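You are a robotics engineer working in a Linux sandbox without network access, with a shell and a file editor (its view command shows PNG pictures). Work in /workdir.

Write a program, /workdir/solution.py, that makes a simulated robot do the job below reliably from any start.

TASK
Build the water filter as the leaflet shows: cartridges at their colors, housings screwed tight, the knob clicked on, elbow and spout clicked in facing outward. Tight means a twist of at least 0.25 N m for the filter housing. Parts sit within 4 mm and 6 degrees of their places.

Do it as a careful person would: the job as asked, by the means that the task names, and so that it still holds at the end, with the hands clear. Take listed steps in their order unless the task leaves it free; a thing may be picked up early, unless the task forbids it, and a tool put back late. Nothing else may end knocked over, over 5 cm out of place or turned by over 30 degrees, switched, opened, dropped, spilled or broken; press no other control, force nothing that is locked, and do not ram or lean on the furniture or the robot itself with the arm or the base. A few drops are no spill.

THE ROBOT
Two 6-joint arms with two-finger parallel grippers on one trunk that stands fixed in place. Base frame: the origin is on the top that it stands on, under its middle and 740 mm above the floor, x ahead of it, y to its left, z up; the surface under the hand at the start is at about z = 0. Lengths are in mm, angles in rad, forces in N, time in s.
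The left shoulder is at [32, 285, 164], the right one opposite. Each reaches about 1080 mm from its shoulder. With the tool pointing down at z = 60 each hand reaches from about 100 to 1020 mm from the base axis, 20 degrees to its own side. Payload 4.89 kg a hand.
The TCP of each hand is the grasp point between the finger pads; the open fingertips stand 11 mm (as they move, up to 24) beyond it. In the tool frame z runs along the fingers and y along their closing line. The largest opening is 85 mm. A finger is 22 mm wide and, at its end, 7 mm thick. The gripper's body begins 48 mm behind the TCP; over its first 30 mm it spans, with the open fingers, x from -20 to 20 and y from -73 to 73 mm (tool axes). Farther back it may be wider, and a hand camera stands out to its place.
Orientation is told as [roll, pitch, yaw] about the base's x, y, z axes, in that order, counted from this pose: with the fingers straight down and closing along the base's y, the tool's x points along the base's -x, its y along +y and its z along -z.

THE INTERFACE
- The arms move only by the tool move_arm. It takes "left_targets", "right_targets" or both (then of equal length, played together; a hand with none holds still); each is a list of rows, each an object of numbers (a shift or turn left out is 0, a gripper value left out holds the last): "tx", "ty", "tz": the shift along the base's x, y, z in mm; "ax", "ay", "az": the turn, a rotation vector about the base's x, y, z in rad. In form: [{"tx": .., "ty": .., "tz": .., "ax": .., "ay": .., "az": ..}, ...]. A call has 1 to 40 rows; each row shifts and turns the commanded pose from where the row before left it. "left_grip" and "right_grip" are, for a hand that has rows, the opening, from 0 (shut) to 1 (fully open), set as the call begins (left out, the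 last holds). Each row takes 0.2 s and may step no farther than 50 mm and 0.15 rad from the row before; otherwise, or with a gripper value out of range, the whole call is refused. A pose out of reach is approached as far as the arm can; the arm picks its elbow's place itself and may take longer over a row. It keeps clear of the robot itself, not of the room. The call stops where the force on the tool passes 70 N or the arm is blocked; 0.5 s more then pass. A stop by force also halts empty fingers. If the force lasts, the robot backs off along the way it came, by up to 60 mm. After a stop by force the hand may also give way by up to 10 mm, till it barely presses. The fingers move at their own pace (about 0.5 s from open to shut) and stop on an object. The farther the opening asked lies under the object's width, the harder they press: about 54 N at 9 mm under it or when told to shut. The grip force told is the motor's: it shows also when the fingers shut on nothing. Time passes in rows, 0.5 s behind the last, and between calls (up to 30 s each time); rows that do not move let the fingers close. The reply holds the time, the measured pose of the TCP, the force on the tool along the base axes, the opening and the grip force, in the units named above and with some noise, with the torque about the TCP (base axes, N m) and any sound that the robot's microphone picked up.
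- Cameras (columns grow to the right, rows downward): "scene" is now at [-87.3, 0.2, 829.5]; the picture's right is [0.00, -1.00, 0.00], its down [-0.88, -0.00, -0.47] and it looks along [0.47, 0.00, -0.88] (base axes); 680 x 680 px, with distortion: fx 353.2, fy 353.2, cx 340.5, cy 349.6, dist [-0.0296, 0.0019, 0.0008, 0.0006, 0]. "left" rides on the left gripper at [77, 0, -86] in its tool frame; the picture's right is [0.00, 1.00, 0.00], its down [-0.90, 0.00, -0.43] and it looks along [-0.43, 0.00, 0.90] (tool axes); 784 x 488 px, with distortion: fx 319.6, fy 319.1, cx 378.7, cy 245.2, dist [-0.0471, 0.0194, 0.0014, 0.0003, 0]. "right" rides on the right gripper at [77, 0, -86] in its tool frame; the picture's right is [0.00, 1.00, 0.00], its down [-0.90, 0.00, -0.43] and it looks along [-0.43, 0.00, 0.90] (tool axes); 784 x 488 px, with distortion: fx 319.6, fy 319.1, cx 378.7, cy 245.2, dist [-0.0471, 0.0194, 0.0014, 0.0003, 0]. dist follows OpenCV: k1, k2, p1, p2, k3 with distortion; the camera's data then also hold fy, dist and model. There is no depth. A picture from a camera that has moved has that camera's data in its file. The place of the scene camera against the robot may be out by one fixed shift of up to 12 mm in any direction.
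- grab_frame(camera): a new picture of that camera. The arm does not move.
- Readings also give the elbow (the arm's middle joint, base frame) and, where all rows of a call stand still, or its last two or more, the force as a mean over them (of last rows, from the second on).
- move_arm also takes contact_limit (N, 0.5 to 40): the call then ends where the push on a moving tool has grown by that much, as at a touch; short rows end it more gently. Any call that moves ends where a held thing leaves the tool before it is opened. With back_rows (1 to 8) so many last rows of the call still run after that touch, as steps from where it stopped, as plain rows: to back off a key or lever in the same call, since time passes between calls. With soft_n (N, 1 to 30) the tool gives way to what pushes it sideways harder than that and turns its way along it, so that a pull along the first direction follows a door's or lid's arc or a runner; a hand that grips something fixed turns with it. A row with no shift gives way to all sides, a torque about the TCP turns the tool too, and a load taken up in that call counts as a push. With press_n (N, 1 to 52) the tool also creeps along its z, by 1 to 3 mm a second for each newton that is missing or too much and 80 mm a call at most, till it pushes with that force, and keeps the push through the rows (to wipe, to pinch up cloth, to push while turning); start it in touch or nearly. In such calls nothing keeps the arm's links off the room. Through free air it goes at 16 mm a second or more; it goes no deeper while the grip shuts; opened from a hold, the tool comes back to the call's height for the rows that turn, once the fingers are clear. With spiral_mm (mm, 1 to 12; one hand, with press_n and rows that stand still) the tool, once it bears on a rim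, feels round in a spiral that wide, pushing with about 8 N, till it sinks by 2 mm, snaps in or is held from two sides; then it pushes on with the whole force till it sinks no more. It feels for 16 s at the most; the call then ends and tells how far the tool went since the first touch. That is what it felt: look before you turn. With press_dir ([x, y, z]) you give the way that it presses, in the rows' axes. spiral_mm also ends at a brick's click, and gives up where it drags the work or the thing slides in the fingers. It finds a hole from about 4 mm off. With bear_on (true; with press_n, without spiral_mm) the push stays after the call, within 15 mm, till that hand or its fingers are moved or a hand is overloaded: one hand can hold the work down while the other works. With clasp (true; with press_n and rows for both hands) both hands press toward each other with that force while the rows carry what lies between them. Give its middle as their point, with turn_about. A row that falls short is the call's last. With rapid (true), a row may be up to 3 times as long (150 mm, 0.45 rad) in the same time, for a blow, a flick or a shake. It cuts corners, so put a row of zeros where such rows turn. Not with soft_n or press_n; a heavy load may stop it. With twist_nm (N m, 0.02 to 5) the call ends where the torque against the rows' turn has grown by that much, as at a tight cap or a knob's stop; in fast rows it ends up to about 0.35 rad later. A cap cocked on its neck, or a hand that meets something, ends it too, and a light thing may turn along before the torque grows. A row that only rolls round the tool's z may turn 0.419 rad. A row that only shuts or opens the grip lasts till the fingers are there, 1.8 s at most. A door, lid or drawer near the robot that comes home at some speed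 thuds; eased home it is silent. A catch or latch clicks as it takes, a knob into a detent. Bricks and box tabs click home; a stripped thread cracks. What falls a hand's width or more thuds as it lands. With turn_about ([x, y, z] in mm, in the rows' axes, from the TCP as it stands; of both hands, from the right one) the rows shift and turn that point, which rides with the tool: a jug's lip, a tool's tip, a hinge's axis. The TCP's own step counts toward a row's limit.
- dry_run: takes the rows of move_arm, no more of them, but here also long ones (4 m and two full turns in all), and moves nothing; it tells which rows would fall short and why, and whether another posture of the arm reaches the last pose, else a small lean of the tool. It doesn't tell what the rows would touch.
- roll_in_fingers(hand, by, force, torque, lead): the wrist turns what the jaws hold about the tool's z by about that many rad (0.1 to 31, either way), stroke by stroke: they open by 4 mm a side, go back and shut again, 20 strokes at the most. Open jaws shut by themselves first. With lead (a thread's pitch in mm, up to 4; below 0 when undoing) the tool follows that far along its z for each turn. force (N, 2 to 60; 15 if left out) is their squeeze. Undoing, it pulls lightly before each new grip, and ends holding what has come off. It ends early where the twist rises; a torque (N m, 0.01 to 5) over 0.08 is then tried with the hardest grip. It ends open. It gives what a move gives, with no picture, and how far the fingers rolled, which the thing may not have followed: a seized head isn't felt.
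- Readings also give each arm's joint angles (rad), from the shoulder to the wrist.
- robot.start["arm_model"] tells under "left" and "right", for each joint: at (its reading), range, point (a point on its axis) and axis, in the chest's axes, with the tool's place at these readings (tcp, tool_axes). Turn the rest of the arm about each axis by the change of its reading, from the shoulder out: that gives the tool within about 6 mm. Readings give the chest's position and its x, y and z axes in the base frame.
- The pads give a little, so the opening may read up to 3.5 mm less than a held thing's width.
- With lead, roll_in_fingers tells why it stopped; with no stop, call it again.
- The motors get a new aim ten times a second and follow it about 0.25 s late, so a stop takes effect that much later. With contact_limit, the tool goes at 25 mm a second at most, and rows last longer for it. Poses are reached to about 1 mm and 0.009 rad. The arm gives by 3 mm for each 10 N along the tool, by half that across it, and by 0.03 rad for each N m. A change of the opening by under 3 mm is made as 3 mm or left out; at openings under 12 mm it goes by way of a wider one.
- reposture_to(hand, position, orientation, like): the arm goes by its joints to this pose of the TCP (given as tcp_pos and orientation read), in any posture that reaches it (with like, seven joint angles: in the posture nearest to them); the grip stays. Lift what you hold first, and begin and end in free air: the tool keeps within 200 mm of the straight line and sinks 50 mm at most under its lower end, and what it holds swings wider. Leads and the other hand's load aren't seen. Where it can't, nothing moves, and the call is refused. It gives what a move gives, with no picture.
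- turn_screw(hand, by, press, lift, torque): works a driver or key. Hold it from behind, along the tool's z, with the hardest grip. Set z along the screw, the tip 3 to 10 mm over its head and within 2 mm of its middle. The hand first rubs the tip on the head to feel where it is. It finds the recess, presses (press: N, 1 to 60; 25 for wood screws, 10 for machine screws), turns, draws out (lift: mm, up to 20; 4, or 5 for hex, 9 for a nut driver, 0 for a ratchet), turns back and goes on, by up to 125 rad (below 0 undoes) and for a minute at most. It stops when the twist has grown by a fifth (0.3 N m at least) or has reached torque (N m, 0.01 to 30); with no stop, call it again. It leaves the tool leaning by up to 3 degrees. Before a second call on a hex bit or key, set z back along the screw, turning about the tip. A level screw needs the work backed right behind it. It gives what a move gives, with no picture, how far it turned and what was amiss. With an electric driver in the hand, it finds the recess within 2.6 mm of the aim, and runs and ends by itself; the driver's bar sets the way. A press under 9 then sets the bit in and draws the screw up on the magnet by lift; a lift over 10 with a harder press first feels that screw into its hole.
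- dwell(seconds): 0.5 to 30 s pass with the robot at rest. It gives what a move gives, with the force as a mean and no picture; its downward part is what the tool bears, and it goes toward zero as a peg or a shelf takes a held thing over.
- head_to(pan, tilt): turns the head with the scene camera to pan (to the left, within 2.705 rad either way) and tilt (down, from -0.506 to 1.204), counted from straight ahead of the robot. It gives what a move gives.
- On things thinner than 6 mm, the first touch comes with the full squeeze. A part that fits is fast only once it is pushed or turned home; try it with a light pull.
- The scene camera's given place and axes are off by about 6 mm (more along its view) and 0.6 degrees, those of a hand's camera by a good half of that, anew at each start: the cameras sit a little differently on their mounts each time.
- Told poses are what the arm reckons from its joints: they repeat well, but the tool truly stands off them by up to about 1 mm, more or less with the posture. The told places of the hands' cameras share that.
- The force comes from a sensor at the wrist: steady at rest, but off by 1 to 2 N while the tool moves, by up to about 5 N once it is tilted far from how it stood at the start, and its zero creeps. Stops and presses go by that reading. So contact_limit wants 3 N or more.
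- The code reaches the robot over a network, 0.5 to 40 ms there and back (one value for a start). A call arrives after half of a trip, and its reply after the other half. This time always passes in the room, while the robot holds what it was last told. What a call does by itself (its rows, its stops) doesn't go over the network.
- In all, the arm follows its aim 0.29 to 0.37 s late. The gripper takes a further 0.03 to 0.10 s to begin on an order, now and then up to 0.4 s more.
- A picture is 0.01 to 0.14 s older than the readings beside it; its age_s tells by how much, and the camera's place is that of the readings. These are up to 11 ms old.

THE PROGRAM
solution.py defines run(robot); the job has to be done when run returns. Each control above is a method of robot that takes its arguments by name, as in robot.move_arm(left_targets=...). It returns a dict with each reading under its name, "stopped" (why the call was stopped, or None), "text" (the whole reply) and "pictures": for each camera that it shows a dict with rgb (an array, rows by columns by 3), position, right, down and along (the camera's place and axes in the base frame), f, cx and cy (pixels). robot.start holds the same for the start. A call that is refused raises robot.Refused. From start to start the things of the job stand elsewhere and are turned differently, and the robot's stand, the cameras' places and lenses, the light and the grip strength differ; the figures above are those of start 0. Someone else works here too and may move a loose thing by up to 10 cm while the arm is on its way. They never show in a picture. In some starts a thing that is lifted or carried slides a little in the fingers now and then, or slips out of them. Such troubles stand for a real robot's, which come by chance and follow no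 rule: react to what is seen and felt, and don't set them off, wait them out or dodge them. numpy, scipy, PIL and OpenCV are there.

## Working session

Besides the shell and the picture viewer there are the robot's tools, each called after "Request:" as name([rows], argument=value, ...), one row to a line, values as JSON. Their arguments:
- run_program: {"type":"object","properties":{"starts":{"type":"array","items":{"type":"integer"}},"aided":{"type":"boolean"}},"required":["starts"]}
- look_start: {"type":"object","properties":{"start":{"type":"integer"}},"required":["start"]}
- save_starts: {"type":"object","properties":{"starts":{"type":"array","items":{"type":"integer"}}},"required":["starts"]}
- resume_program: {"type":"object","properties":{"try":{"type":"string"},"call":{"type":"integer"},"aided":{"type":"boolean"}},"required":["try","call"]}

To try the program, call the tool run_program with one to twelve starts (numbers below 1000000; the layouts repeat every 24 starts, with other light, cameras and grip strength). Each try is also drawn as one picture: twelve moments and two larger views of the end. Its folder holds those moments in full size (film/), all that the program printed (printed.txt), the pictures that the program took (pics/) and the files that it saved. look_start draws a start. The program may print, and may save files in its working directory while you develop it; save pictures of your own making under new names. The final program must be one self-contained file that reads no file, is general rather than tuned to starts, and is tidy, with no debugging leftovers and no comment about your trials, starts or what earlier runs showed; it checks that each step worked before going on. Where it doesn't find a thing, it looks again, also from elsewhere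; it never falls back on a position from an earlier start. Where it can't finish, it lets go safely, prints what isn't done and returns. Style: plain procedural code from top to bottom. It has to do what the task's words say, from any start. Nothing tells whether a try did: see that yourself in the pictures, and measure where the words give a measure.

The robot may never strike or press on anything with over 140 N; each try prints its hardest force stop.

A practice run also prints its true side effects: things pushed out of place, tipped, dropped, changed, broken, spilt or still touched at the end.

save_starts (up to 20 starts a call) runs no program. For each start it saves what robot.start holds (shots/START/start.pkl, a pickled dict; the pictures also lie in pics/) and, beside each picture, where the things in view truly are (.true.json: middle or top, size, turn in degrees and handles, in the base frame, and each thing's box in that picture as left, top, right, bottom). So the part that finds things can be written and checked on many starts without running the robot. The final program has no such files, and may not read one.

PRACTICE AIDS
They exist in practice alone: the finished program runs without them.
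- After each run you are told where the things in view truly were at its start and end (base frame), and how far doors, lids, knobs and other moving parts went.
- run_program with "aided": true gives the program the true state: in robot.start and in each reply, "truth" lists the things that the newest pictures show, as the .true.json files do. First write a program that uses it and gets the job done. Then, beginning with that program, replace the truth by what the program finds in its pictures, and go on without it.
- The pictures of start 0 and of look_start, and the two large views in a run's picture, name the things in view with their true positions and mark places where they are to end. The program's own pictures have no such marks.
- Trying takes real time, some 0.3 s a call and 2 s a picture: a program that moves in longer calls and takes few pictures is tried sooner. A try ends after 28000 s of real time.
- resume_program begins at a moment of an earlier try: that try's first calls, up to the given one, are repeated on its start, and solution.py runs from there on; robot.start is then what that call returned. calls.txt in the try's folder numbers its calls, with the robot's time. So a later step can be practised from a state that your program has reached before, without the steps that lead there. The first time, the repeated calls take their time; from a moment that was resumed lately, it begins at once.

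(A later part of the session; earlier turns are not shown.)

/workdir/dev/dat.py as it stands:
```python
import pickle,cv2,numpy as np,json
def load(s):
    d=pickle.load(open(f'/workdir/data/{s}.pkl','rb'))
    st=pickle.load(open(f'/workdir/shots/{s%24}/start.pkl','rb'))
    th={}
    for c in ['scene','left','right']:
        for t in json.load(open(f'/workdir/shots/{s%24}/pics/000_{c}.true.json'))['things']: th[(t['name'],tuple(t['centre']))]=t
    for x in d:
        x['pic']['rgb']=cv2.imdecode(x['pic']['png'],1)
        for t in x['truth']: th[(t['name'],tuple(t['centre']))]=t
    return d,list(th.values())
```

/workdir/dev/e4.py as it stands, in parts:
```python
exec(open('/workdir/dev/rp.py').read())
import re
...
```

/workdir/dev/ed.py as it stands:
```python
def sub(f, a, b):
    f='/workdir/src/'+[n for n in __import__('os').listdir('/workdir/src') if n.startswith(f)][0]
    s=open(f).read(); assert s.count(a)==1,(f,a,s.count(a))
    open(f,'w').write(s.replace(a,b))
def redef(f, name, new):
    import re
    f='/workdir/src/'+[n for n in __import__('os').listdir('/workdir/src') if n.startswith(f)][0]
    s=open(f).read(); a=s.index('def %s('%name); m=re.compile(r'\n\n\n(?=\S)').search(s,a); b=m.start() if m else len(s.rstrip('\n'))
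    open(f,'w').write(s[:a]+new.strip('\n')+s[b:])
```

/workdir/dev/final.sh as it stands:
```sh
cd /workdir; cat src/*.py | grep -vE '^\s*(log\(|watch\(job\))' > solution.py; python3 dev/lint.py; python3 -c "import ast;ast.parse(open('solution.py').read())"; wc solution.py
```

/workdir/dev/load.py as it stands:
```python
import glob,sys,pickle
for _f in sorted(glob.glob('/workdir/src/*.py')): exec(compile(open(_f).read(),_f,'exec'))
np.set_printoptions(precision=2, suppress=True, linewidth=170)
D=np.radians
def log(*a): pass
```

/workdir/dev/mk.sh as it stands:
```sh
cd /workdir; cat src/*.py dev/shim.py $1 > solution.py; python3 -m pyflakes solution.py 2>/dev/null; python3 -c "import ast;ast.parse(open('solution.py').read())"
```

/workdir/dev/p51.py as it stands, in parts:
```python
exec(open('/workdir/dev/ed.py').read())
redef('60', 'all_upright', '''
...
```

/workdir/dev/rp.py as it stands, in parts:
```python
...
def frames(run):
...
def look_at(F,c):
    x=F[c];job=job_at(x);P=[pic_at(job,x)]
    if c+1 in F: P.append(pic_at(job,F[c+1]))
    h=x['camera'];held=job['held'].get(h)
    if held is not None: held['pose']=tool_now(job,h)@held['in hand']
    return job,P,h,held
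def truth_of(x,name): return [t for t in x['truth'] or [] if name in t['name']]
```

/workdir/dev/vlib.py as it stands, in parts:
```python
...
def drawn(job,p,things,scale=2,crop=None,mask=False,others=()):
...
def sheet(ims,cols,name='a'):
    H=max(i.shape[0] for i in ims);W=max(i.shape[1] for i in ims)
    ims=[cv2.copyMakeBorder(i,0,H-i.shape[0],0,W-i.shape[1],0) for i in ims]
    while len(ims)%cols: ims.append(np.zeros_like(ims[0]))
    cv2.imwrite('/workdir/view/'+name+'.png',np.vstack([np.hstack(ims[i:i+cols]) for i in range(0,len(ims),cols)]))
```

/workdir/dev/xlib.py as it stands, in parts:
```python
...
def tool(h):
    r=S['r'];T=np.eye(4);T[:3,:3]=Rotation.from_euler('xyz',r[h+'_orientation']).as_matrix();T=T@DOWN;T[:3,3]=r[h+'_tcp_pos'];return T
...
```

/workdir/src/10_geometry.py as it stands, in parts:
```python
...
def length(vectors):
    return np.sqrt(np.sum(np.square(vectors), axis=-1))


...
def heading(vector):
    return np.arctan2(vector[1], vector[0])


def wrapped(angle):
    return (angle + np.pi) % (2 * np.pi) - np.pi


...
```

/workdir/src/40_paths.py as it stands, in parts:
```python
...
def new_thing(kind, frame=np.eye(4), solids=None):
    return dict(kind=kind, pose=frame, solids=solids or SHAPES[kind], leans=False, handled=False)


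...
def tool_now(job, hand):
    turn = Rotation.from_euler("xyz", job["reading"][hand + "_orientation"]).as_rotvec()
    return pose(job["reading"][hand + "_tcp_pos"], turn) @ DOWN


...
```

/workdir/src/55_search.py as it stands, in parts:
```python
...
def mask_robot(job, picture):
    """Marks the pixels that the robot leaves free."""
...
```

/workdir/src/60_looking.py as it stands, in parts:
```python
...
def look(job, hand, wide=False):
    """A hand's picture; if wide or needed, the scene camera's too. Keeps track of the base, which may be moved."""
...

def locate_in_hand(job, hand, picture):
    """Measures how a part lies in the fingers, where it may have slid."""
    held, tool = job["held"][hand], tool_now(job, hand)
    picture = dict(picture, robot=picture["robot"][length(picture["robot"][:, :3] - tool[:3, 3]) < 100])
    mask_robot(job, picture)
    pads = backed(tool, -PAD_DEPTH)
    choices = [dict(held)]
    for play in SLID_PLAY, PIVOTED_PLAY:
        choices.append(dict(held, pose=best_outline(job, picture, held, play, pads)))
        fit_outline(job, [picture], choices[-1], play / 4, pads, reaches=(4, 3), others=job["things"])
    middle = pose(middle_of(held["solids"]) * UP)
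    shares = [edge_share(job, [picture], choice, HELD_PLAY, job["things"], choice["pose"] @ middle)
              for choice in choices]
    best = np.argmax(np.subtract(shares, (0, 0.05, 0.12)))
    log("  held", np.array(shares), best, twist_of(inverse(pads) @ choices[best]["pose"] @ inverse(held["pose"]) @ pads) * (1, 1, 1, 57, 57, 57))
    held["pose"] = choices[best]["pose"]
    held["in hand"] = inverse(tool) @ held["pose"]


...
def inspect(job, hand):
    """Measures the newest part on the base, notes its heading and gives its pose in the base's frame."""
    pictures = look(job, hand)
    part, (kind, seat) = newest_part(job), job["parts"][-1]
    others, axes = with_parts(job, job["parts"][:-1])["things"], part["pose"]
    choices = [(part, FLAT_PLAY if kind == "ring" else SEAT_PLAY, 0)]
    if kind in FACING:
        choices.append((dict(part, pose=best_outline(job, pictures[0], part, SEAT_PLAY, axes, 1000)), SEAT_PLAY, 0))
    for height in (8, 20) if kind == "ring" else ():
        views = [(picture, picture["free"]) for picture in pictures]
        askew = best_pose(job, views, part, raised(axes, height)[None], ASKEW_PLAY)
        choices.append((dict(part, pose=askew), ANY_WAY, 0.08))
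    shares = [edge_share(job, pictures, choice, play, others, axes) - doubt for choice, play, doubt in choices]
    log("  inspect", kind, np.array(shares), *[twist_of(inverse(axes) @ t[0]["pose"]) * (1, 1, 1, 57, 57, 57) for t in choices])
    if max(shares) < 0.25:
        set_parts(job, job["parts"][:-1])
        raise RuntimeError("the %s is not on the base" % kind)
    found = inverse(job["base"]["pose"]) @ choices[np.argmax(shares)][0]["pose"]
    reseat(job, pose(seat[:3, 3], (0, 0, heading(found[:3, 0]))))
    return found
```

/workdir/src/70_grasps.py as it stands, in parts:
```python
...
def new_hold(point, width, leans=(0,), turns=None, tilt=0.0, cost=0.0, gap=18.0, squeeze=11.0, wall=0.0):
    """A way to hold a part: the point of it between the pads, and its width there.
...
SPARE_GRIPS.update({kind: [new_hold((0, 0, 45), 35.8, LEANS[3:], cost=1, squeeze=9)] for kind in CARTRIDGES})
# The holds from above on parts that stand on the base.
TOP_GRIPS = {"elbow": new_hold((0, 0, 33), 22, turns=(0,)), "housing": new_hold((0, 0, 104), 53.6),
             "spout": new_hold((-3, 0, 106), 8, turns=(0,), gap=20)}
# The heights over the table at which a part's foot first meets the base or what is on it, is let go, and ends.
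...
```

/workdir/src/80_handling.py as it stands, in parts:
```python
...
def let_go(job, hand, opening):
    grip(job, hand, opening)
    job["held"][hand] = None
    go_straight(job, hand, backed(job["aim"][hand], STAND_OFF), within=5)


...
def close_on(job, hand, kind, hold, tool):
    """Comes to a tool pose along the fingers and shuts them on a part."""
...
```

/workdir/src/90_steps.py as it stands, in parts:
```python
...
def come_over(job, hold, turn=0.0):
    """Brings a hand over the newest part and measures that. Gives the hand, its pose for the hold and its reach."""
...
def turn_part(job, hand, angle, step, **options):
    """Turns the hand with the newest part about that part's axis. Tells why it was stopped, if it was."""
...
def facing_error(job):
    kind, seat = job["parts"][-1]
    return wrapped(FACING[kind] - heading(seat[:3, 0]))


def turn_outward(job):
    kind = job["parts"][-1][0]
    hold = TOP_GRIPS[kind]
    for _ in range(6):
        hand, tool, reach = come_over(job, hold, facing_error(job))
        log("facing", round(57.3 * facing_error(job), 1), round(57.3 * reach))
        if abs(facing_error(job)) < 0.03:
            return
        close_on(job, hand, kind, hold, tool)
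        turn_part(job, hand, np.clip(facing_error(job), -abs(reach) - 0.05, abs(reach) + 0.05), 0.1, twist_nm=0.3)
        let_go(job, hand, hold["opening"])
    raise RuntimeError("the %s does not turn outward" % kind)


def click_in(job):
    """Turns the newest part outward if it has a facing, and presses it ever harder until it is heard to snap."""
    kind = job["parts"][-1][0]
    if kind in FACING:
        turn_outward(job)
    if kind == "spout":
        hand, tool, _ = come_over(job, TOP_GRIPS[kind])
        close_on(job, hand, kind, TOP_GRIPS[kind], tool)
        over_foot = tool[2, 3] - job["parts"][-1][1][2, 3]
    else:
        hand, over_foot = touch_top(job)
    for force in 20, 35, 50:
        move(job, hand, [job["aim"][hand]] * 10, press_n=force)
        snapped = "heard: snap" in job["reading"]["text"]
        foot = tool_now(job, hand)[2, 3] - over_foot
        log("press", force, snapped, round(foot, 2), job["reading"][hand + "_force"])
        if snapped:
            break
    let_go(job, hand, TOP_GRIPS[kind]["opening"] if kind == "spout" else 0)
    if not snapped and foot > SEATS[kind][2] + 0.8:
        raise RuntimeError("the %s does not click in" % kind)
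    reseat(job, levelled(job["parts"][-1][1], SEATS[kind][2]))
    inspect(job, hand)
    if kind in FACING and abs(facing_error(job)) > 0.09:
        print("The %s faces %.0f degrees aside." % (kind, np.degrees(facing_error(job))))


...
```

View /workdir/runs/054_start205/film.png

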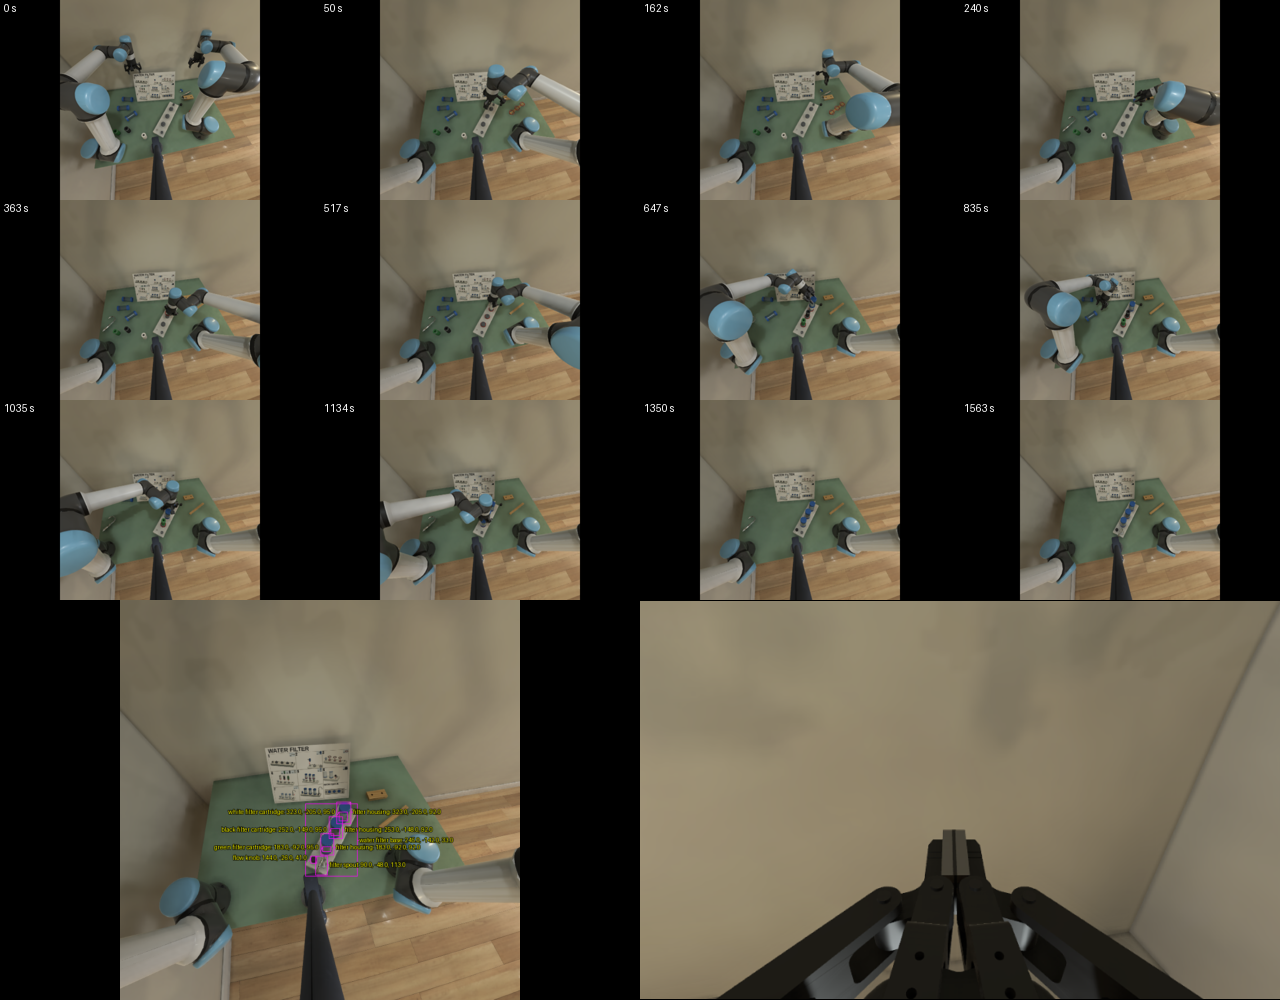

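```bash
cd /workdir && sed -n '/== step 11/,$p' runs/054_start205/log.txt | grep -E "truth|facing|turn|closed|inspect|no way" | cut -c1-150; cat dev/vlib.py | head -60; cat dev/mont.py
```

```text
 580       truth knob [144.0, -26.0, 41.0] tilt 0 yaw -150.0
 584   closed spout 16.6 47.4
 587       truth knob [144.0, -26.0, 41.0] tilt 0 yaw -150.0
 592       truth knob [144.0, -26.0, 41.0] tilt 0 yaw -150.0
 599       truth knob [144.0, -26.0, 41.0] tilt 0 yaw -150.0
 606       truth knob [144.0, -26.0, 41.0] tilt 0 yaw -150.0
 613       truth knob [144.0, -26.0, 41.0] tilt 0 yaw -150.0
 618       truth knob [144.0, -26.0, 41.0] tilt 0 yaw -150.0
 628       truth spout [84.0, -60.0, 114.0] tilt 0 yaw 171.0
 628   inspect spout [0.6  0.58] [-0.1  -0.12 -0.96 -0.08 -0.11  2.4 ] [ 0.36  0.01 -2.12 -0.01 -0.17  2.47]
 628 facing -29.9 -27
 632   closed spout 8.0 52.2
 633   turn -0.52 [-0.5 -0.9  0. ] [-0.6, -0.5, -0.8] [-0.01, 0.01, -0.01] 
 638       truth spout [90.0, -47.0, 114.0] tilt 0 yaw 141.0
 638   inspect spout [0.66 0.68] [-0.02 -0.05 -0.09  0.06 -0.36  1.84] [  0.16   0.05  -1.75   0.21  -0.01 -21.65]
 641       truth spout [90.0, -47.0, 114.0] tilt 0 yaw 141.0
 641   inspect spout [0.37 0.55] [-0.07 -0.15 -1.64  0.    0.66 -0.2 ] [-0.39  0.07 -4.54  0.21 -0.23 22.66]
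 644       truth spout [90.0, -47.0, 114.0] tilt 0 yaw 141.0
 644   inspect spout [0.65 0.67] [-0.04 -0.16 -0.22 -0.09 -0.3   2.36] [-0.04  0.06 -2.23  0.13  0.19 -3.58]
 644 facing 3.0 0
 647   closed spout 8.0 51.6
 648   turn 0.05 [0. 0. 0.] [-0.2, -0.3, -0.2] [0.02, 0.0, -0.02] 
 653       truth spout [89.0, -48.0, 114.0] tilt 0 yaw 144.0
 653   inspect spout [0.63 0.63] [ 0.02 -0.15 -0.15 -0.23 -0.28  3.14] [  0.23   0.02  -1.72   0.    -0.01 -11.1 ]
 656       truth spout [89.0, -48.0, 114.0] tilt 0 yaw 144.0
 656   inspect spout [0.55 0.57] [ 0.03 -0.05 -0.22 -0.15 -0.15  4.48] [ 0.05  0.01 -0.02 -0.13 -0.39  7.11]
 656 facing 4.1 0
 660   closed spout 8.0 51.6
 661   turn 0.05 [0.1 0.  0.1] [-0.4, -0.4, -0.1] [0.06, -0.05, 0.0] 
 666       truth spout [89.0, -49.0, 114.0] tilt 0 yaw 147.0
 666   inspect spout [0.51 0.52] [-0.09 -0.21 -0.37 -0.32 -0.14  2.61] [ -0.9   -0.25   2.51  -0.34  -0.41 -10.56]
 666 facing 11.9 1
 669   closed spout 8.0 51.3
 670   turn 0.07 [0.5 0.2 0.3] [0.1, 0.2, 0.5] [0.18, -0.08, 0.0] 
 675       truth spout [89.0, -48.0, 114.0] tilt 0 yaw 144.0
 675   inspect spout [0.52 0.57] [-0.01 -0.13 -0.3  -0.42 -0.01  4.63] [-0.05  0.01 -0.93 -0.1   0.18  6.51]
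 675 facing 1.4 8
 678       truth spout [89.0, -48.0, 114.0] tilt 0 yaw 144.0
 678   inspect spout [0.61 0.61] [ 0.03 -0.15 -0.07 -0.21 -0.25  2.68] [  0.07  -0.13  -0.9   -0.17  -0.1  -11.61]
 681       truth spout [89.0, -48.0, 114.0] tilt 0 yaw 144.0
 681   inspect spout [0.46 0.48] [ 0.26 -0.14 -0.76 -0.33 -0.27 -6.64] [  0.41   0.04  -0.23   0.22  -0.55 -19.31]
 684       truth spout [89.0, -48.0, 114.0] tilt 0 yaw 144.0
 684   inspect spout [0.39 0.52] [ 0.06 -0.27 -1.86 -0.44  0.47 -1.93] [-0.66  0.21 -5.63  0.15 -0.06 35.78]
 687       truth spout [89.0, -48.0, 114.0] tilt 0 yaw 144.0
 687   inspect spout [0.61 0.63] [ 0.06  0.03 -0.44  0.09 -0.28 -4.7 ] [  0.35   0.12  -2.53   0.15   0.   -12.93]
 690       truth spout [89.0, -48.0, 114.0] tilt 0 yaw 144.0
 690   inspect spout [0.6  0.59] [ 0.    0.04 -0.2   0.   -0.14  2.36] [ 0.21  0.15 -1.71  0.11  0.06  6.41]
 694   closed spout 8.0 51.7
 699       truth spout [90.0, -48.0, 113.0] tilt 0 yaw 144.0
 699   inspect spout [0.58 0.55] [ 0.22 -0.08  0.2  -0.65 -0.1   4.24] [-0.43 -0.01  1.98 -0.43  0.02 -7.58]
exec(open('/workdir/dev/load.py').read())
sys.path.insert(0,'/workdir/dev')
from dat import load
import time
KIND={'water filter base':'base','seal ring':'ring','white filter cartridge':'white cartridge','black filter cartridge':'black cartridge','green filter cartridge':'green cartridge','filter housing':'housing','inlet elbow':'elbow','flow knob':'knob','filter spout':'spout','water filter leaflet':'leaflet','spout holder':'holder','seal rest':'rest'}
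def fakejob():
    job=dict(things=[],walls=[],opening=dict(left=85,right=85),held=dict(left=None,right=None),mounts={c:pose() for c in('scene','left','right')},tints={})
    job['self margin']=10;job['misses']=[];job['parts']=[];job['surveys']=0
    return job
def pics_of(job,d):
    out=[]
    for x in d:
        job['reading']=x['before'];p=read_picture(job,x['camera'],x['pic']);p['tag']=x['tag'];p['reading']=x['before'];out.append(p)
    return out
def truth_pose(t):
    k=KIND[t['name']];c=t['centre']
    if k=='leaflet': return pose(c[:2]+[0],(0,0,D(t['yaw'])))@pose((0,-96,4.7),(-.524,0,0))
    return pose(c[:2]+[t['foot_top_z'][0]],(0,0,D(t['yaw'])))
def drawn(job,p,things,scale=2,crop=None,mask=False,others=()):
    im=np.clip(p['smooth'][:,:,::-1]*1.3,0,255).astype(np.uint8)
    if mask: im[~p['free']]=im[~p['free']]//2+np.uint8([60,0,60])
    im=cv2.resize(im,None,fx=scale,fy=scale,interpolation=cv2.INTER_CUBIC);U=[]
    for t in things:
        P,q,n,w=match_outline(job,p,t,[o for o in others if o is not t],2)
        u=pixels_of(p,carried(inverse(camera_pose(job,p))@t['pose'],P));r=((u-q)*n).sum(1);U.append(u)
        for a,b,c in zip(u,r,w): cv2.circle(im,tuple((((a+.5)*scale-.5)*16).astype(int).tolist()),14,(255,80,0) if c<.2 else (0,255,0) if abs(b)<.6 else (0,0,255),-1,cv2.LINE_AA,4)
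    if crop:
        U=np.vstack(U);c=((U.min(0)+U.max(0))/2*scale).astype(int) if len(U) else np.array([0,0])
        im=cv2.getRectSubPix(im,crop,(float(c[0]),float(c[1])))
    return im
def sheet(ims,cols,name='a'):
    H=max(i.shape[0] for i in ims);W=max(i.shape[1] for i in ims)
    ims=[cv2.copyMakeBorder(i,0,H-i.shape[0],0,W-i.shape[1],0) for i in ims]
    while len(ims)%cols: ims.append(np.zeros_like(ims[0]))
    cv2.imwrite('/workdir/view/'+name+'.png',np.vstack([np.hstack(ims[i:i+cols]) for i in range(0,len(ims),cols)]))
import sys,pickle,cv2,numpy as np
# usage: mont.py out cols scale rot180 files...
out,cols,scale,rot=sys.argv[1],int(sys.argv[2]),float(sys.argv[3]),int(sys.argv[4])
ims=[]
for f in sys.argv[5:]:
    im=pickle.load(open(f,'rb'))['pic']['rgb'][:,:,::-1].copy() if f.endswith('.pkl') else cv2.imread(f)
    if rot: im=im[::-1,::-1].copy()
    im=cv2.resize(im,None,fx=scale,fy=scale,interpolation=cv2.INTER_CUBIC if scale>1 else cv2.INTER_AREA)
    cv2.putText(im,f.split('/')[-1],(5,18),0,0.55,(0,255,255),1)
    ims.append(im)
H=max(i.shape[0] for i in ims);W=max(i.shape[1] for i in ims)
ims=[cv2.copyMakeBorder(i,0,H-i.shape[0],0,W-i.shape[1],0) for i in ims]
while len(ims)%cols: ims.append(np.zeros_like(ims[0]))
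cv2.imwrite('/workdir/view/'+out+'.png',np.vstack([np.hstack(ims[i:i+cols]) for i in range(0,len(ims),cols)]))
```

```bash
cd /workdir && sed -n 20,40p dev/rp.py; cat > /tmp/s1.py <<'EOF'
exec(open('/workdir/dev/rp.py').read())
F=frames('054_start205');ims=[]
for c in 628,638,641,656,666,684:
    im=cv2.imread(F[c]['file']);im=np.clip(im*1.3,0,255).astype(np.uint8)[0:400,130:630];cv2.putText(im,str(c)+' '+F[c]['camera'],(5,18),0,0.55,(0,255,255),1);ims.append(im)
sheet(ims,3)
EOF
python3 /tmp/s1.py
```

```text
    job['table']=np.array([0,-600.]),np.array([740,600.])
    return job
def pic_at(job,x):
    return read_picture(job,x['camera'],dict(x['pic'],rgb=cv2.imread(x['file'])[:,:,::-1].copy()))
def look_at(F,c):
    x=F[c];job=job_at(x);P=[pic_at(job,x)]
    if c+1 in F: P.append(pic_at(job,F[c+1]))
    h=x['camera'];held=job['held'].get(h)
    if held is not None: held['pose']=tool_now(job,h)@held['in hand']
    return job,P,h,held
def truth_of(x,name): return [t for t in x['truth'] or [] if name in t['name']]
```

View /workdir/view/a.png

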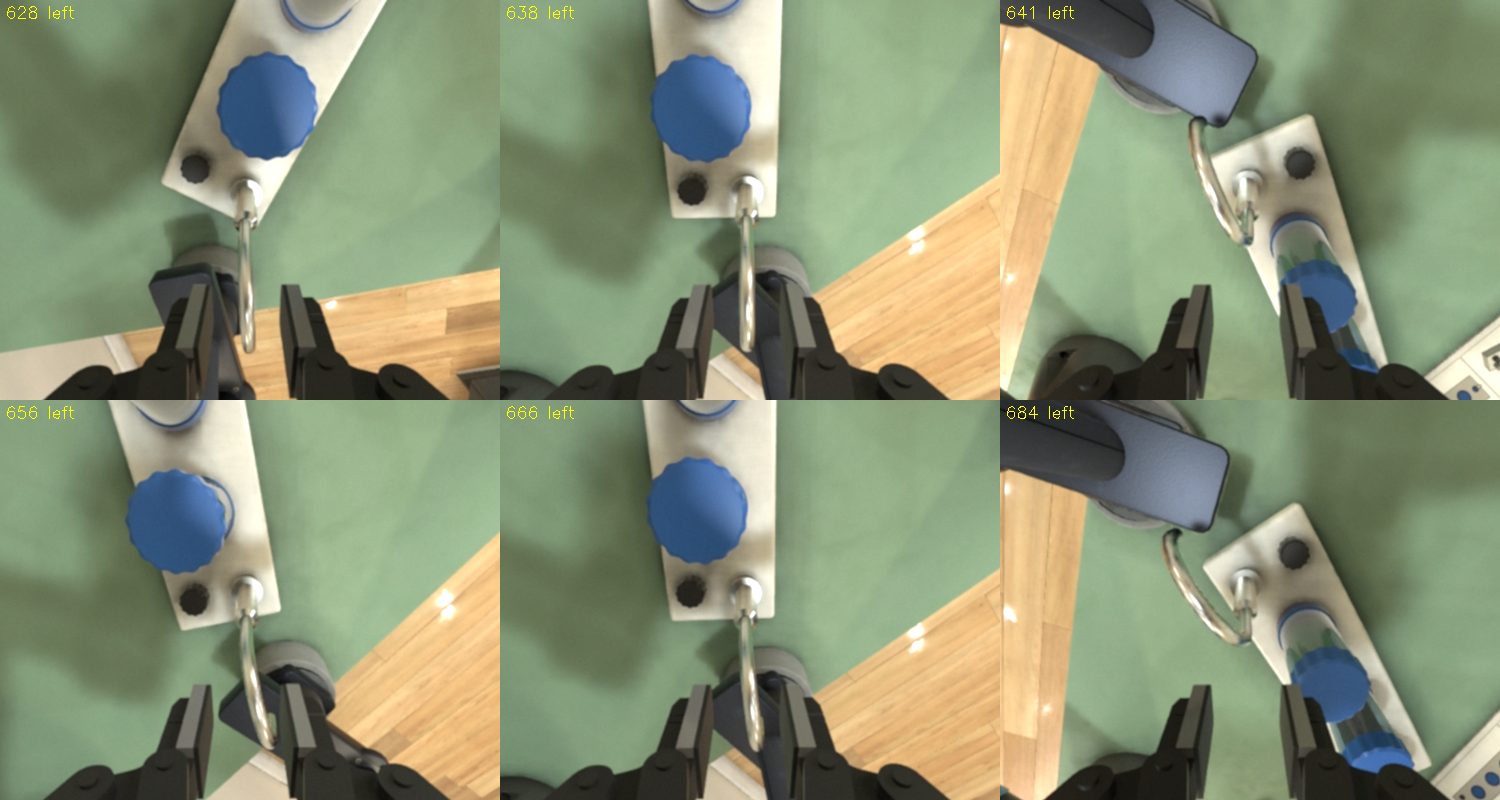

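```bash
cd /workdir && cat > dev/i1.py <<'EOF'
exec(open('/workdir/dev/rp.py').read())
import re
log=lambda *a:None
def run_one(R,old):
    F=frames(os.path.basename(R));out=[]
    for l in open(R+'/log.txt'):
        m=re.match(r'\s*(\d+)\s+inspect (spout|elbow)',l)
        if not m: continue
        c=int(m[1]);c=c if F[c]['camera']!='scene' else c-1
        T=truth_of(F[c],m[2])
        if not T: continue
        job,P,h,held=look_at(F,c);job['base']['pose']=F[min([k for k in F if k>c+1],default=c)]['job']['base']['pose']
        if job['parts'][-1][0]!=m[2]: continue
        globals()['look']=lambda job,hand,wide=False:P
        try: found=inspect(job,h)
        except RuntimeError: out.append(m[2][0]+'X');continue
        yaw=heading((job['base']['pose']@found)[:3,0])+(np.pi if m[2]=='elbow' else 0)
        out.append('%s%+.0f'%(m[2][0],np.degrees(wrapped(yaw-np.radians(T[0]['yaw'])))))
    return ' '.join(out)
for pat in sys.argv[1:]:
    for R in sorted(glob.glob('/workdir/runs/%s*'%pat)):
        print(os.path.basename(R),run_one(R,0),flush=True)
EOF
python3 dev/i1.py 054 047 046 > /tmp/i_old.txt 2>&1; cat /tmp/i_old.txt
cat > /tmp/p6.py <<'EOF'
exec(open('/workdir/dev/ed.py').read())
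sub('60', '''def locate_in_hand(job, hand, picture):''', '''def mask_hand_only(job, hand, picture):
    """For a look at what is close to a hand: the rest of the robot lies behind that, and hides nothing."""
    picture["robot"] = picture["robot"][length(picture["robot"][:, :3] - tool_now(job, hand)[:3, 3]) < 100]
    mask_robot(job, picture)


def locate_in_hand(job, hand, picture):''')
sub('60', '''    picture = dict(picture, robot=picture["robot"][length(picture["robot"][:, :3] - tool[:3, 3]) < 100])
    mask_robot(job, picture)
    pads''', '''    mask_hand_only(job, hand, picture)
    pads''')
sub('60', '''    pictures = look(job, hand)
    part, (kind''', '''    pictures = look(job, hand)
    mask_hand_only(job, hand, pictures[0])
    part, (kind''')
EOF
python3 /tmp/p6.py; python3 dev/i1.py 054 047 046 > /tmp/i_new.txt 2>&1; echo; diff /tmp/i_old.txt /tmp/i_new.txt
```

```text
054_start200 e+0 e+0 e+0 s+0 s-0 s+0 s+1
054_start201 e+1 e+2 e+1 e+1 s+1 s-1 s-3 s+0
054_start202 e-0 e-0 e-0 e-0 s-1 s-2 s-2
054_start203 e-0 e-0 e-0 e+0 s-0 s+0 s-0 s+0
054_start204 e+0 e+0 e+0 s+0 s+1 s+0 s-0
054_start205 e-1 e-0 e-0 e-0 s-0 s-22 s+0 s-3 s-14 s-7 s-18 s-5 s-16 s-36 s+0 s-13 s-10 s-5
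054_start206 e+1 e+1 e+1 e+1 s+1 s+1 s+1 s+1
054_start207 e-0 e+1 e+1 e+1 s+0 s+1 s+1 s+1
047_start26 e+1 e-0 e+0 e+0 e-0 s-1 s-1 s+2 s-0 s-0
047_start35 e+0 e+0 e+1 e+0
047_start37 e-1 e-0 e+0 e+0
047_start44 e+0 e+0 e+0 e+0 e+0 s-2 s-3 s-3 s-3
047_start45 
047_start46 e-0 e+0 e+0 e-0
047_start47 e-0 e+0 e+0 e+0
047_start56 e+0 e-0 e-0
046_start29 e-0 e-0 e+0 e-0 s+1 s-0 s+0 s+0
046_start36 e-1 e-1 e-1 e-0 s+1 s-0 s-0 s-1
046_start37 e+0 e-0 e+0 e-0
046_start38 e+0 e+0 e+0 s+1 s+1 s+1 s+1
046_start39 e+0 e-0 e-0 e-0 s+0 s+2 s+2 s+2
046_start40 e-0 e-0 e-1 e-0 e-1 s-0 s-1 s-2 s-3
046_start41 e+0 e-1 e-0 e-0 s+0 s-0 s-0
046_start43 e+0 e+0 e+0 s+0 s+0 s+1

6c6
< 054_start205 e-1 e-0 e-0 e-0 s-0 s-22 s+0 s-3 s-14 s-7 s-18 s-5 s-16 s-36 s+0 s-13 s-10 s-5
---
> 054_start205 e-1 e-0 e-0 e-0 s+0 s-1 s+0 s-1 s-1 s-4 s-5 s-5 s-0 s-4 s+0 s-1 s-1 s-5
8c8
< 054_start207 e-0 e+1 e+1 e+1 s+0 s+1 s+1 s+1
---
> 054_start207 e-1 e+1 e+1 e+1 s+0 s+1 s+1 s+1
21c21
< 046_start39 e+0 e-0 e-0 e-0 s+0 s+2 s+2 s+2
---
> 046_start39 e-0 e-0 e-0 e-0 s+0 s+2 s+2 s+2
23c23
< 046_start41 e+0 e-1 e-0 e-0 s+0 s-0 s-0
---
> 046_start41 e+0 e-0 e-0 e-0 s+0 s-0 s-0
```

```bash
cd /workdir && cat > /tmp/s2.py <<'EOF'
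exec(open('/workdir/dev/rp.py').read())
log=print
ims=[]
for R,c in ('054_start205',656),('054_start205',666),('054_start205',699),('047_start44',-1),('046_start40',-1),('054_start202',-1):
    F=frames(R)
    if c<0: c=max(k for k in F if F[k]['camera']!='scene')
    job,P,h,held=look_at(F,c);job['base']['pose']=F[min([k for k in F if k>c+1],default=c)]['job']['base']['pose']
    look=lambda job,hand,wide=False:P
    found=inspect(job,h);t=new_thing('spout',job['base']['pose']@found)
    print(R,c,np.degrees(heading(t['pose'][:3,0])),truth_of(F[c],'spout')[0])
    ims.append(drawn(job,P[0],[t],scale=3,crop=(400,680),mask=True))
sheet(ims,3)
EOF
python3 /tmp/s2.py
```

```text
  inspect spout [0.5  0.55] [ 0.17 -0.12 -0.59 -0.17 -0.16  1.9 ] [ 0.19 -0.17 -0.48 -0.25 -0.39 10.79]
054_start205 656 140.47331857433034 {'name': 'filter spout', 'centre': [89.0, -48.0, 114.0], 'size': [84.0, 28.0, 161.0], 'yaw': 144.0, 'tilt': 0, 'foot_top_z': [33.0, 195.0]}
  inspect spout [0.45 0.47] [ 0.03 -0.47 -0.97 -0.81  0.13 -1.46] [ 0.14 -0.5  -1.7  -0.69  0.08  2.42]
054_start205 666 141.9718603407008 {'name': 'filter spout', 'centre': [89.0, -49.0, 114.0], 'size': [84.0, 28.0, 161.0], 'yaw': 147.0, 'tilt': 0, 'foot_top_z': [33.0, 195.0]}
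  inspect spout [0.53 0.53] [ 0.48 -0.09 -1.37 -0.24  0.13  3.09] [-0.16 -0.22  1.61 -0.46  0.06  4.86]
054_start205 699 138.65298695165976 {'name': 'filter spout', 'centre': [90.0, -48.0, 113.0], 'size': [84.0, 28.0, 161.0], 'yaw': 144.0, 'tilt': 0, 'foot_top_z': [32.0, 194.0]}
  inspect spout [0.65 0.69] [ 0.67 -0.12 -2.29 -0.01  0.08 -0.32] [ 0.94 -0.18 -3.94 -0.06  0.27 -0.55]
047_start44 723 148.6682722951042 {'name': 'filter spout', 'centre': [135.0, 131.0, 113.0], 'size': [84.0, 28.0, 161.0], 'yaw': 152.0, 'tilt': 0, 'foot_top_z': [32.0, 194.0]}
  inspect spout [0.46 0.45] [ 0.48 -0.16 -1.02 -0.17  0.43 -0.57] [ 1.11 -0.1  -2.8  -0.09  0.32 -0.16]
046_start40 698 71.47089181538821 {'name': 'filter spout', 'centre': [203.0, 111.0, 113.0], 'size': [84.0, 28.0, 161.0], 'yaw': 74.0, 'tilt': 0, 'foot_top_z': [32.0, 194.0]}
  inspect spout [0.67 0.68] [ 1.13 -0.07 -2.73 -0.04  0.24  0.05] [ 1.46 -0.11 -3.58 -0.07  0.24  0.04]
054_start202 585 -123.7115393173954 {'name': 'filter spout', 'centre': [174.0, -94.0, 113.0], 'size': [84.0, 28.0, 161.0], 'yaw': -122.0, 'tilt': 0, 'foot_top_z': [32.0, 194.0]}
```

View /workdir/view/a.png

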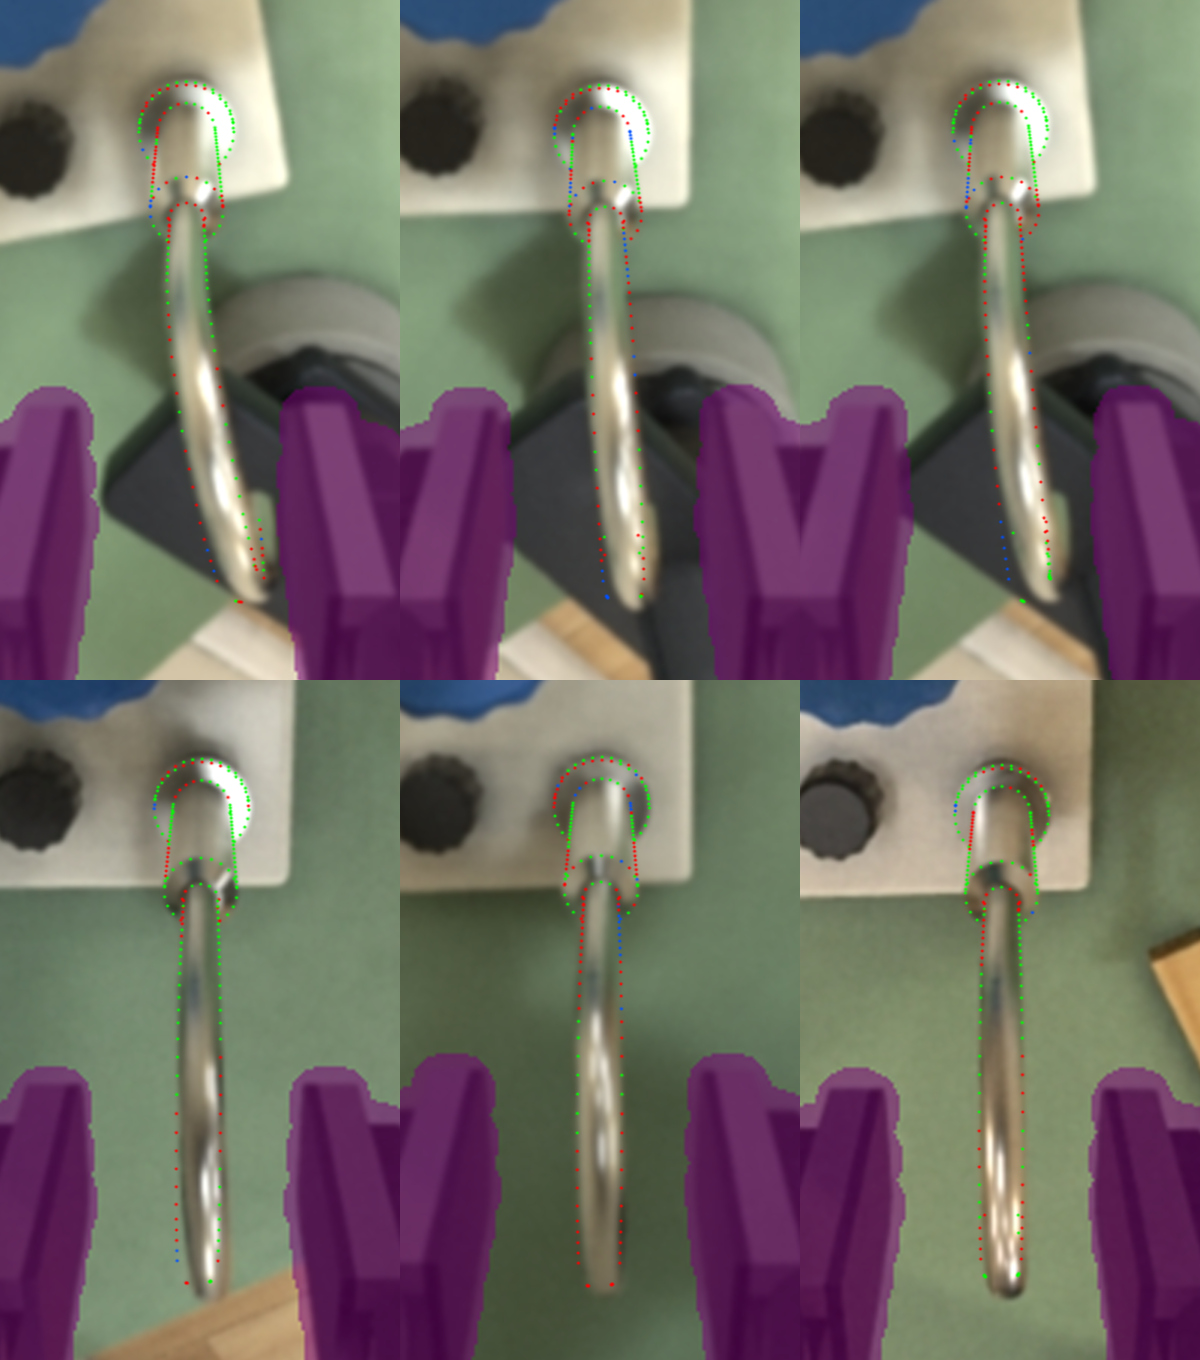

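```bash
cd /workdir && cat > /tmp/p7.py <<'EOF'
exec(open('/workdir/dev/ed.py').read())
sub('70', '''# The holds from above on parts that stand on the base.
TOP_GRIPS = {"elbow": new_hold((0, 0, 33), 22, turns=(0,)), "housing": new_hold((0, 0, 104), 53.6),
             "spout": new_hold((-3, 0, 106), 8, turns=(0,), gap=20)}''', '''# The holds from above that turn parts on the base, and the one that presses the spout, just over its shoulder.
TOP_GRIPS = {"elbow": new_hold((0, 0, 33), 22, turns=(0,)), "housing": new_hold((0, 0, 104), 53.6),
             "spout": new_hold((9, 0, 133), 8, turns=(0,), gap=20)}
PRESSING_GRIP = new_hold((-3, 0, 106), 8, turns=(0,), gap=20)''')
redef('90', 'turn_outward', '''def turn_outward(job):
    """Turns the newest part until it is seen to face outward.

    The spout glints too much to be measured finely. So it is always turned, by its hook, which the pads square.
    """
    kind = job["parts"][-1][0]
    hold, allowed = TOP_GRIPS[kind], 0.0 if kind == "spout" else 0.03
    for _ in range(6):
        hand, tool, reach = come_over(job, hold, facing_error(job))
        log("facing", round(57.3 * facing_error(job), 1), round(57.3 * reach))
        if abs(facing_error(job)) < allowed:
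            return
        close_on(job, hand, kind, hold, tool)
        turn_part(job, hand, np.clip(facing_error(job), -abs(reach) - 0.05, abs(reach) + 0.05), 0.1, twist_nm=0.3)
        let_go(job, hand, hold["opening"])
        if kind == "spout":
            allowed = 0.1 if abs(facing_error(job)) < 0.02 else 0.0
    raise RuntimeError("the %s does not turn outward" % kind)
''')
sub('90', '''        hand, tool, _ = come_over(job, TOP_GRIPS[kind])
        close_on(job, hand, kind, TOP_GRIPS[kind], tool)''', '''        hand, tool, _ = come_over(job, PRESSING_GRIP)
        close_on(job, hand, kind, PRESSING_GRIP, tool)''')
sub('90', '''let_go(job, hand, TOP_GRIPS[kind]["opening"] if kind == "spout" else 0)''', '''let_go(job, hand, PRESSING_GRIP["opening"] if kind == "spout" else 0)''')
sub('90', 'abs(facing_error(job)) > 0.09:', 'abs(facing_error(job)) > np.radians(6):')
EOF
python3 /tmp/p7.py; sh dev/final.sh; sed -n '/== step 10/,/== step 11/p' runs/054_start201/log.txt | grep -v "truth\|still\|base" | cut -c1-190 | head -40; grep -n -A14 "no way" runs/054_start202/log.txt | grep -v "truth\|base" | cut -c1-150 | head -20; sed -n '/== step 11/,$p' runs/054_start205/log.txt | grep -E "line up|feel|held" | cut -c1-170
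```

```text
unused globals ['run']
long []
  2287  13941 113464 solution.py
 562 == step 10 knob 1320.0
 562 fetch knob left [ 394.84 -181.22   -0.04] lie [ 0. -0. -1.] merit 7.0
 567    hole 2 -0.93 197 -0.04
 567    hole 2 -0.85 960 -0.0
 567   locate knob True 0.12 846 0.64
 569   feel [-0.07 -0.64 -0.53] [0.5, 0.9, -0.1] 
 570   closed knob 15.6 0.1
 570 TROUBLE RuntimeError('the fingers missed the knob') | None [ 396.7 -181.7   27. ]
 572   feel [ 0.15  0.27 -0.1 ] [0.7, 1.2, -0.6] 
 573   feel [-0.11  0.12 -0.4 ] [0.9, 0.1, -1.2] 
 574   feel [ 0.84 -0.36 -0.7 ] [0.7, 0.5, -0.5] 
 576    hole 2 -0.87 933 -0.05
 576   found knob False [ 315.61 -232.27   11.  ] (np.float64(0.5496665905800955), np.float64(177.75253295898438)) 0.7104624872622283
 589    hole 2 -0.92 318 -0.03
 589    hole 2 -0.69 432 -0.0
 589    hole 2 -0.83 345 -0.01
 589    hole 2 -0.87 932 -0.14
 589   found knob False [ 313.45 -231.37   10.98] (np.float64(0.48328266519447755), np.float64(1672.0826263427734)) 0.531083770096302
 595    hole 2 -0.96 256 -0.02
 595    hole 2 -0.83 345 -0.01
 595    hole 2 -0.96 255 -0.02
 595    hole 2 -0.95 256 0.02
 595    hole 2 -0.92 318 -0.03
 595   found knob False [ 314.19 -231.09   10.97] (np.float64(0.4223469358153655), np.float64(2494.3170166015625)) 0.5604165380246171
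 595 survey [] [('knob', array([ 313., -231.,   11.]), np.float64(1.0), False)]
 595 == step 10 knob 1400.8
 595 fetch knob right [ 314.19 -231.09   -0.03] lie [ 0.  0. -1.] merit 8.1
 599    hole 2 -0.93 195 0.02
 599    hole 2 -0.87 933 -0.08
 599   locate knob True 0.19 852 0.63
 604   feel [ 0.36 -0.06 -0.34] [-0.1, -0.5, 0.1] 
 605   closed knob 27.0 43.3
 606   feel [ 0.46 -0.06 -0.44] [0.3, -0.7, -0.7] 
 608   held [0.5  0.53 0.52] 0 [-0.27  0.16 -0.72 -0.02 -0.    1.02]
 608   line up [  1.23  -0.1  -35.26]
 612   held [0.52 0.53 0.42] 0 [-0.01  0.01  0.5  -0.02  0.01  0.  ]
 612   line up [0.02 0.15 0.55]
 615   feel [-0.44  0.05 -0.75] [0.4, 0.0, -0.5] 
 620   inspect knob [0.53] [ 0.06 -0.42 -0.98  0.06 -0.23  4.29]
 623   feel [ 0.58  0.15 11.89] [0.8, -0.5, 0.5] stopped in row 25 (right hand): the forc
200: 236   no way left [257.24  76.18  50.04]
203- 239   held [0.47 0.68 0.67] 1 [ 1.61 -0.43 -1.54 -0.08 -0.17 -2.41]
204- 239   line up [ -2.41  -1.12 -36.14]
207- 242   held [0.73 0.71 0.71] 0 [ 0.21 -0.01  0.32  0.1  -0.04 -1.12]
208- 242   line up [ 0.69 -0.07  0.58]
209- 245   feel [0.17 0.16 1.13] [0.2, -0.1, 0.3] 
212- 248   inspect black cartridge [0.76] [-0.16  0.27  0.45  0.32  0.36  0.33]
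213- 248 == step 6 green cartridge 533.1
214- 248 fetch green cartridge left [312.74 349.71  -0.02] lie [-0.  0. -1.] merit 8.3
 583   feel [ 0.58  0.15 -0.65] [0.2, -3.3, -1.4] 
 585   feel [ 0.58 -0.15 -0.65] [-0.1, -2.7, -2.9] 
 587   held [0.5  0.5  0.29] 0 [ 1.13 -0.19  1.22 -0.08 -0.12  0.08]
 587   line up [ -0.63  -1.26 -32.68]
 592   held [0.49 0.48 0.4 ] 0 [-0.14 -0.01 -0.05 -0.07 -0.07  0.08]
 592   line up [ 0.34 -0.35 -0.39]
 597   feel [-0.1 -0.3  9.8] [1.9, -1.4, 1.2] stopped in row 16 (left hand): the force
 599   held [0.52 0.52 0.36] 0 [-0.11 -0.04 -0.18 -0.05 -0.03  0.  ]
 599   line up [0.1  0.61 0.2 ]
 604   feel [-0.2 -0.3  8.9] [1.8, -1.5, 1.6] stopped in row 15 (left hand): the force
 606   held [0.5  0.49 0.49] 0 [ 0.23  0.09  0.15  0.01  0.01 -0.  ]
 606   line up [-0.06 -1.63 -0.68]
 611   feel [-0.3 -0.5  9.6] [1.8, -1.4, 1.5] stopped in row 16 (left hand): the force
 613   held [0.48 0.49 0.48] 0 [ 0.08  0.25 -0.15  1.59  0.04  1.49]
 613   line up [-0.33  2.81  0.05]
 618   held [0.47 0.48 0.47] 0 [-0.09 -0.23 -0.22 -0.02  0.04  0.01]
 618   line up [ 0.26 -0.14 -0.19]
 623   feel [ 0.6 -0.3  0. ] [2.5, -1.2, 0.2] 
 631   feel [-0.12 -0.14  0.29] [-0.3, -0.2, -0.2] 
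 646   feel [-0.08  0.13  0.42] [-0.4, -0.2, -0.5] 
 659   feel [-0.22 -0.14  0.66] [-0.2, -0.2, -0.7] 
 668   feel [-0.42  0.31  0.53] [-0.4, -0.4, -0.7] 
 693   feel [-0.22  0.15  0.21] [-0.7, 0.2, -0.6] 
```

```bash
cd /workdir && sh dev/mk.sh; rm -rf runs/04[4-5]_* runs/039_* runs/053_*/pics
```

```text
(no output)
```

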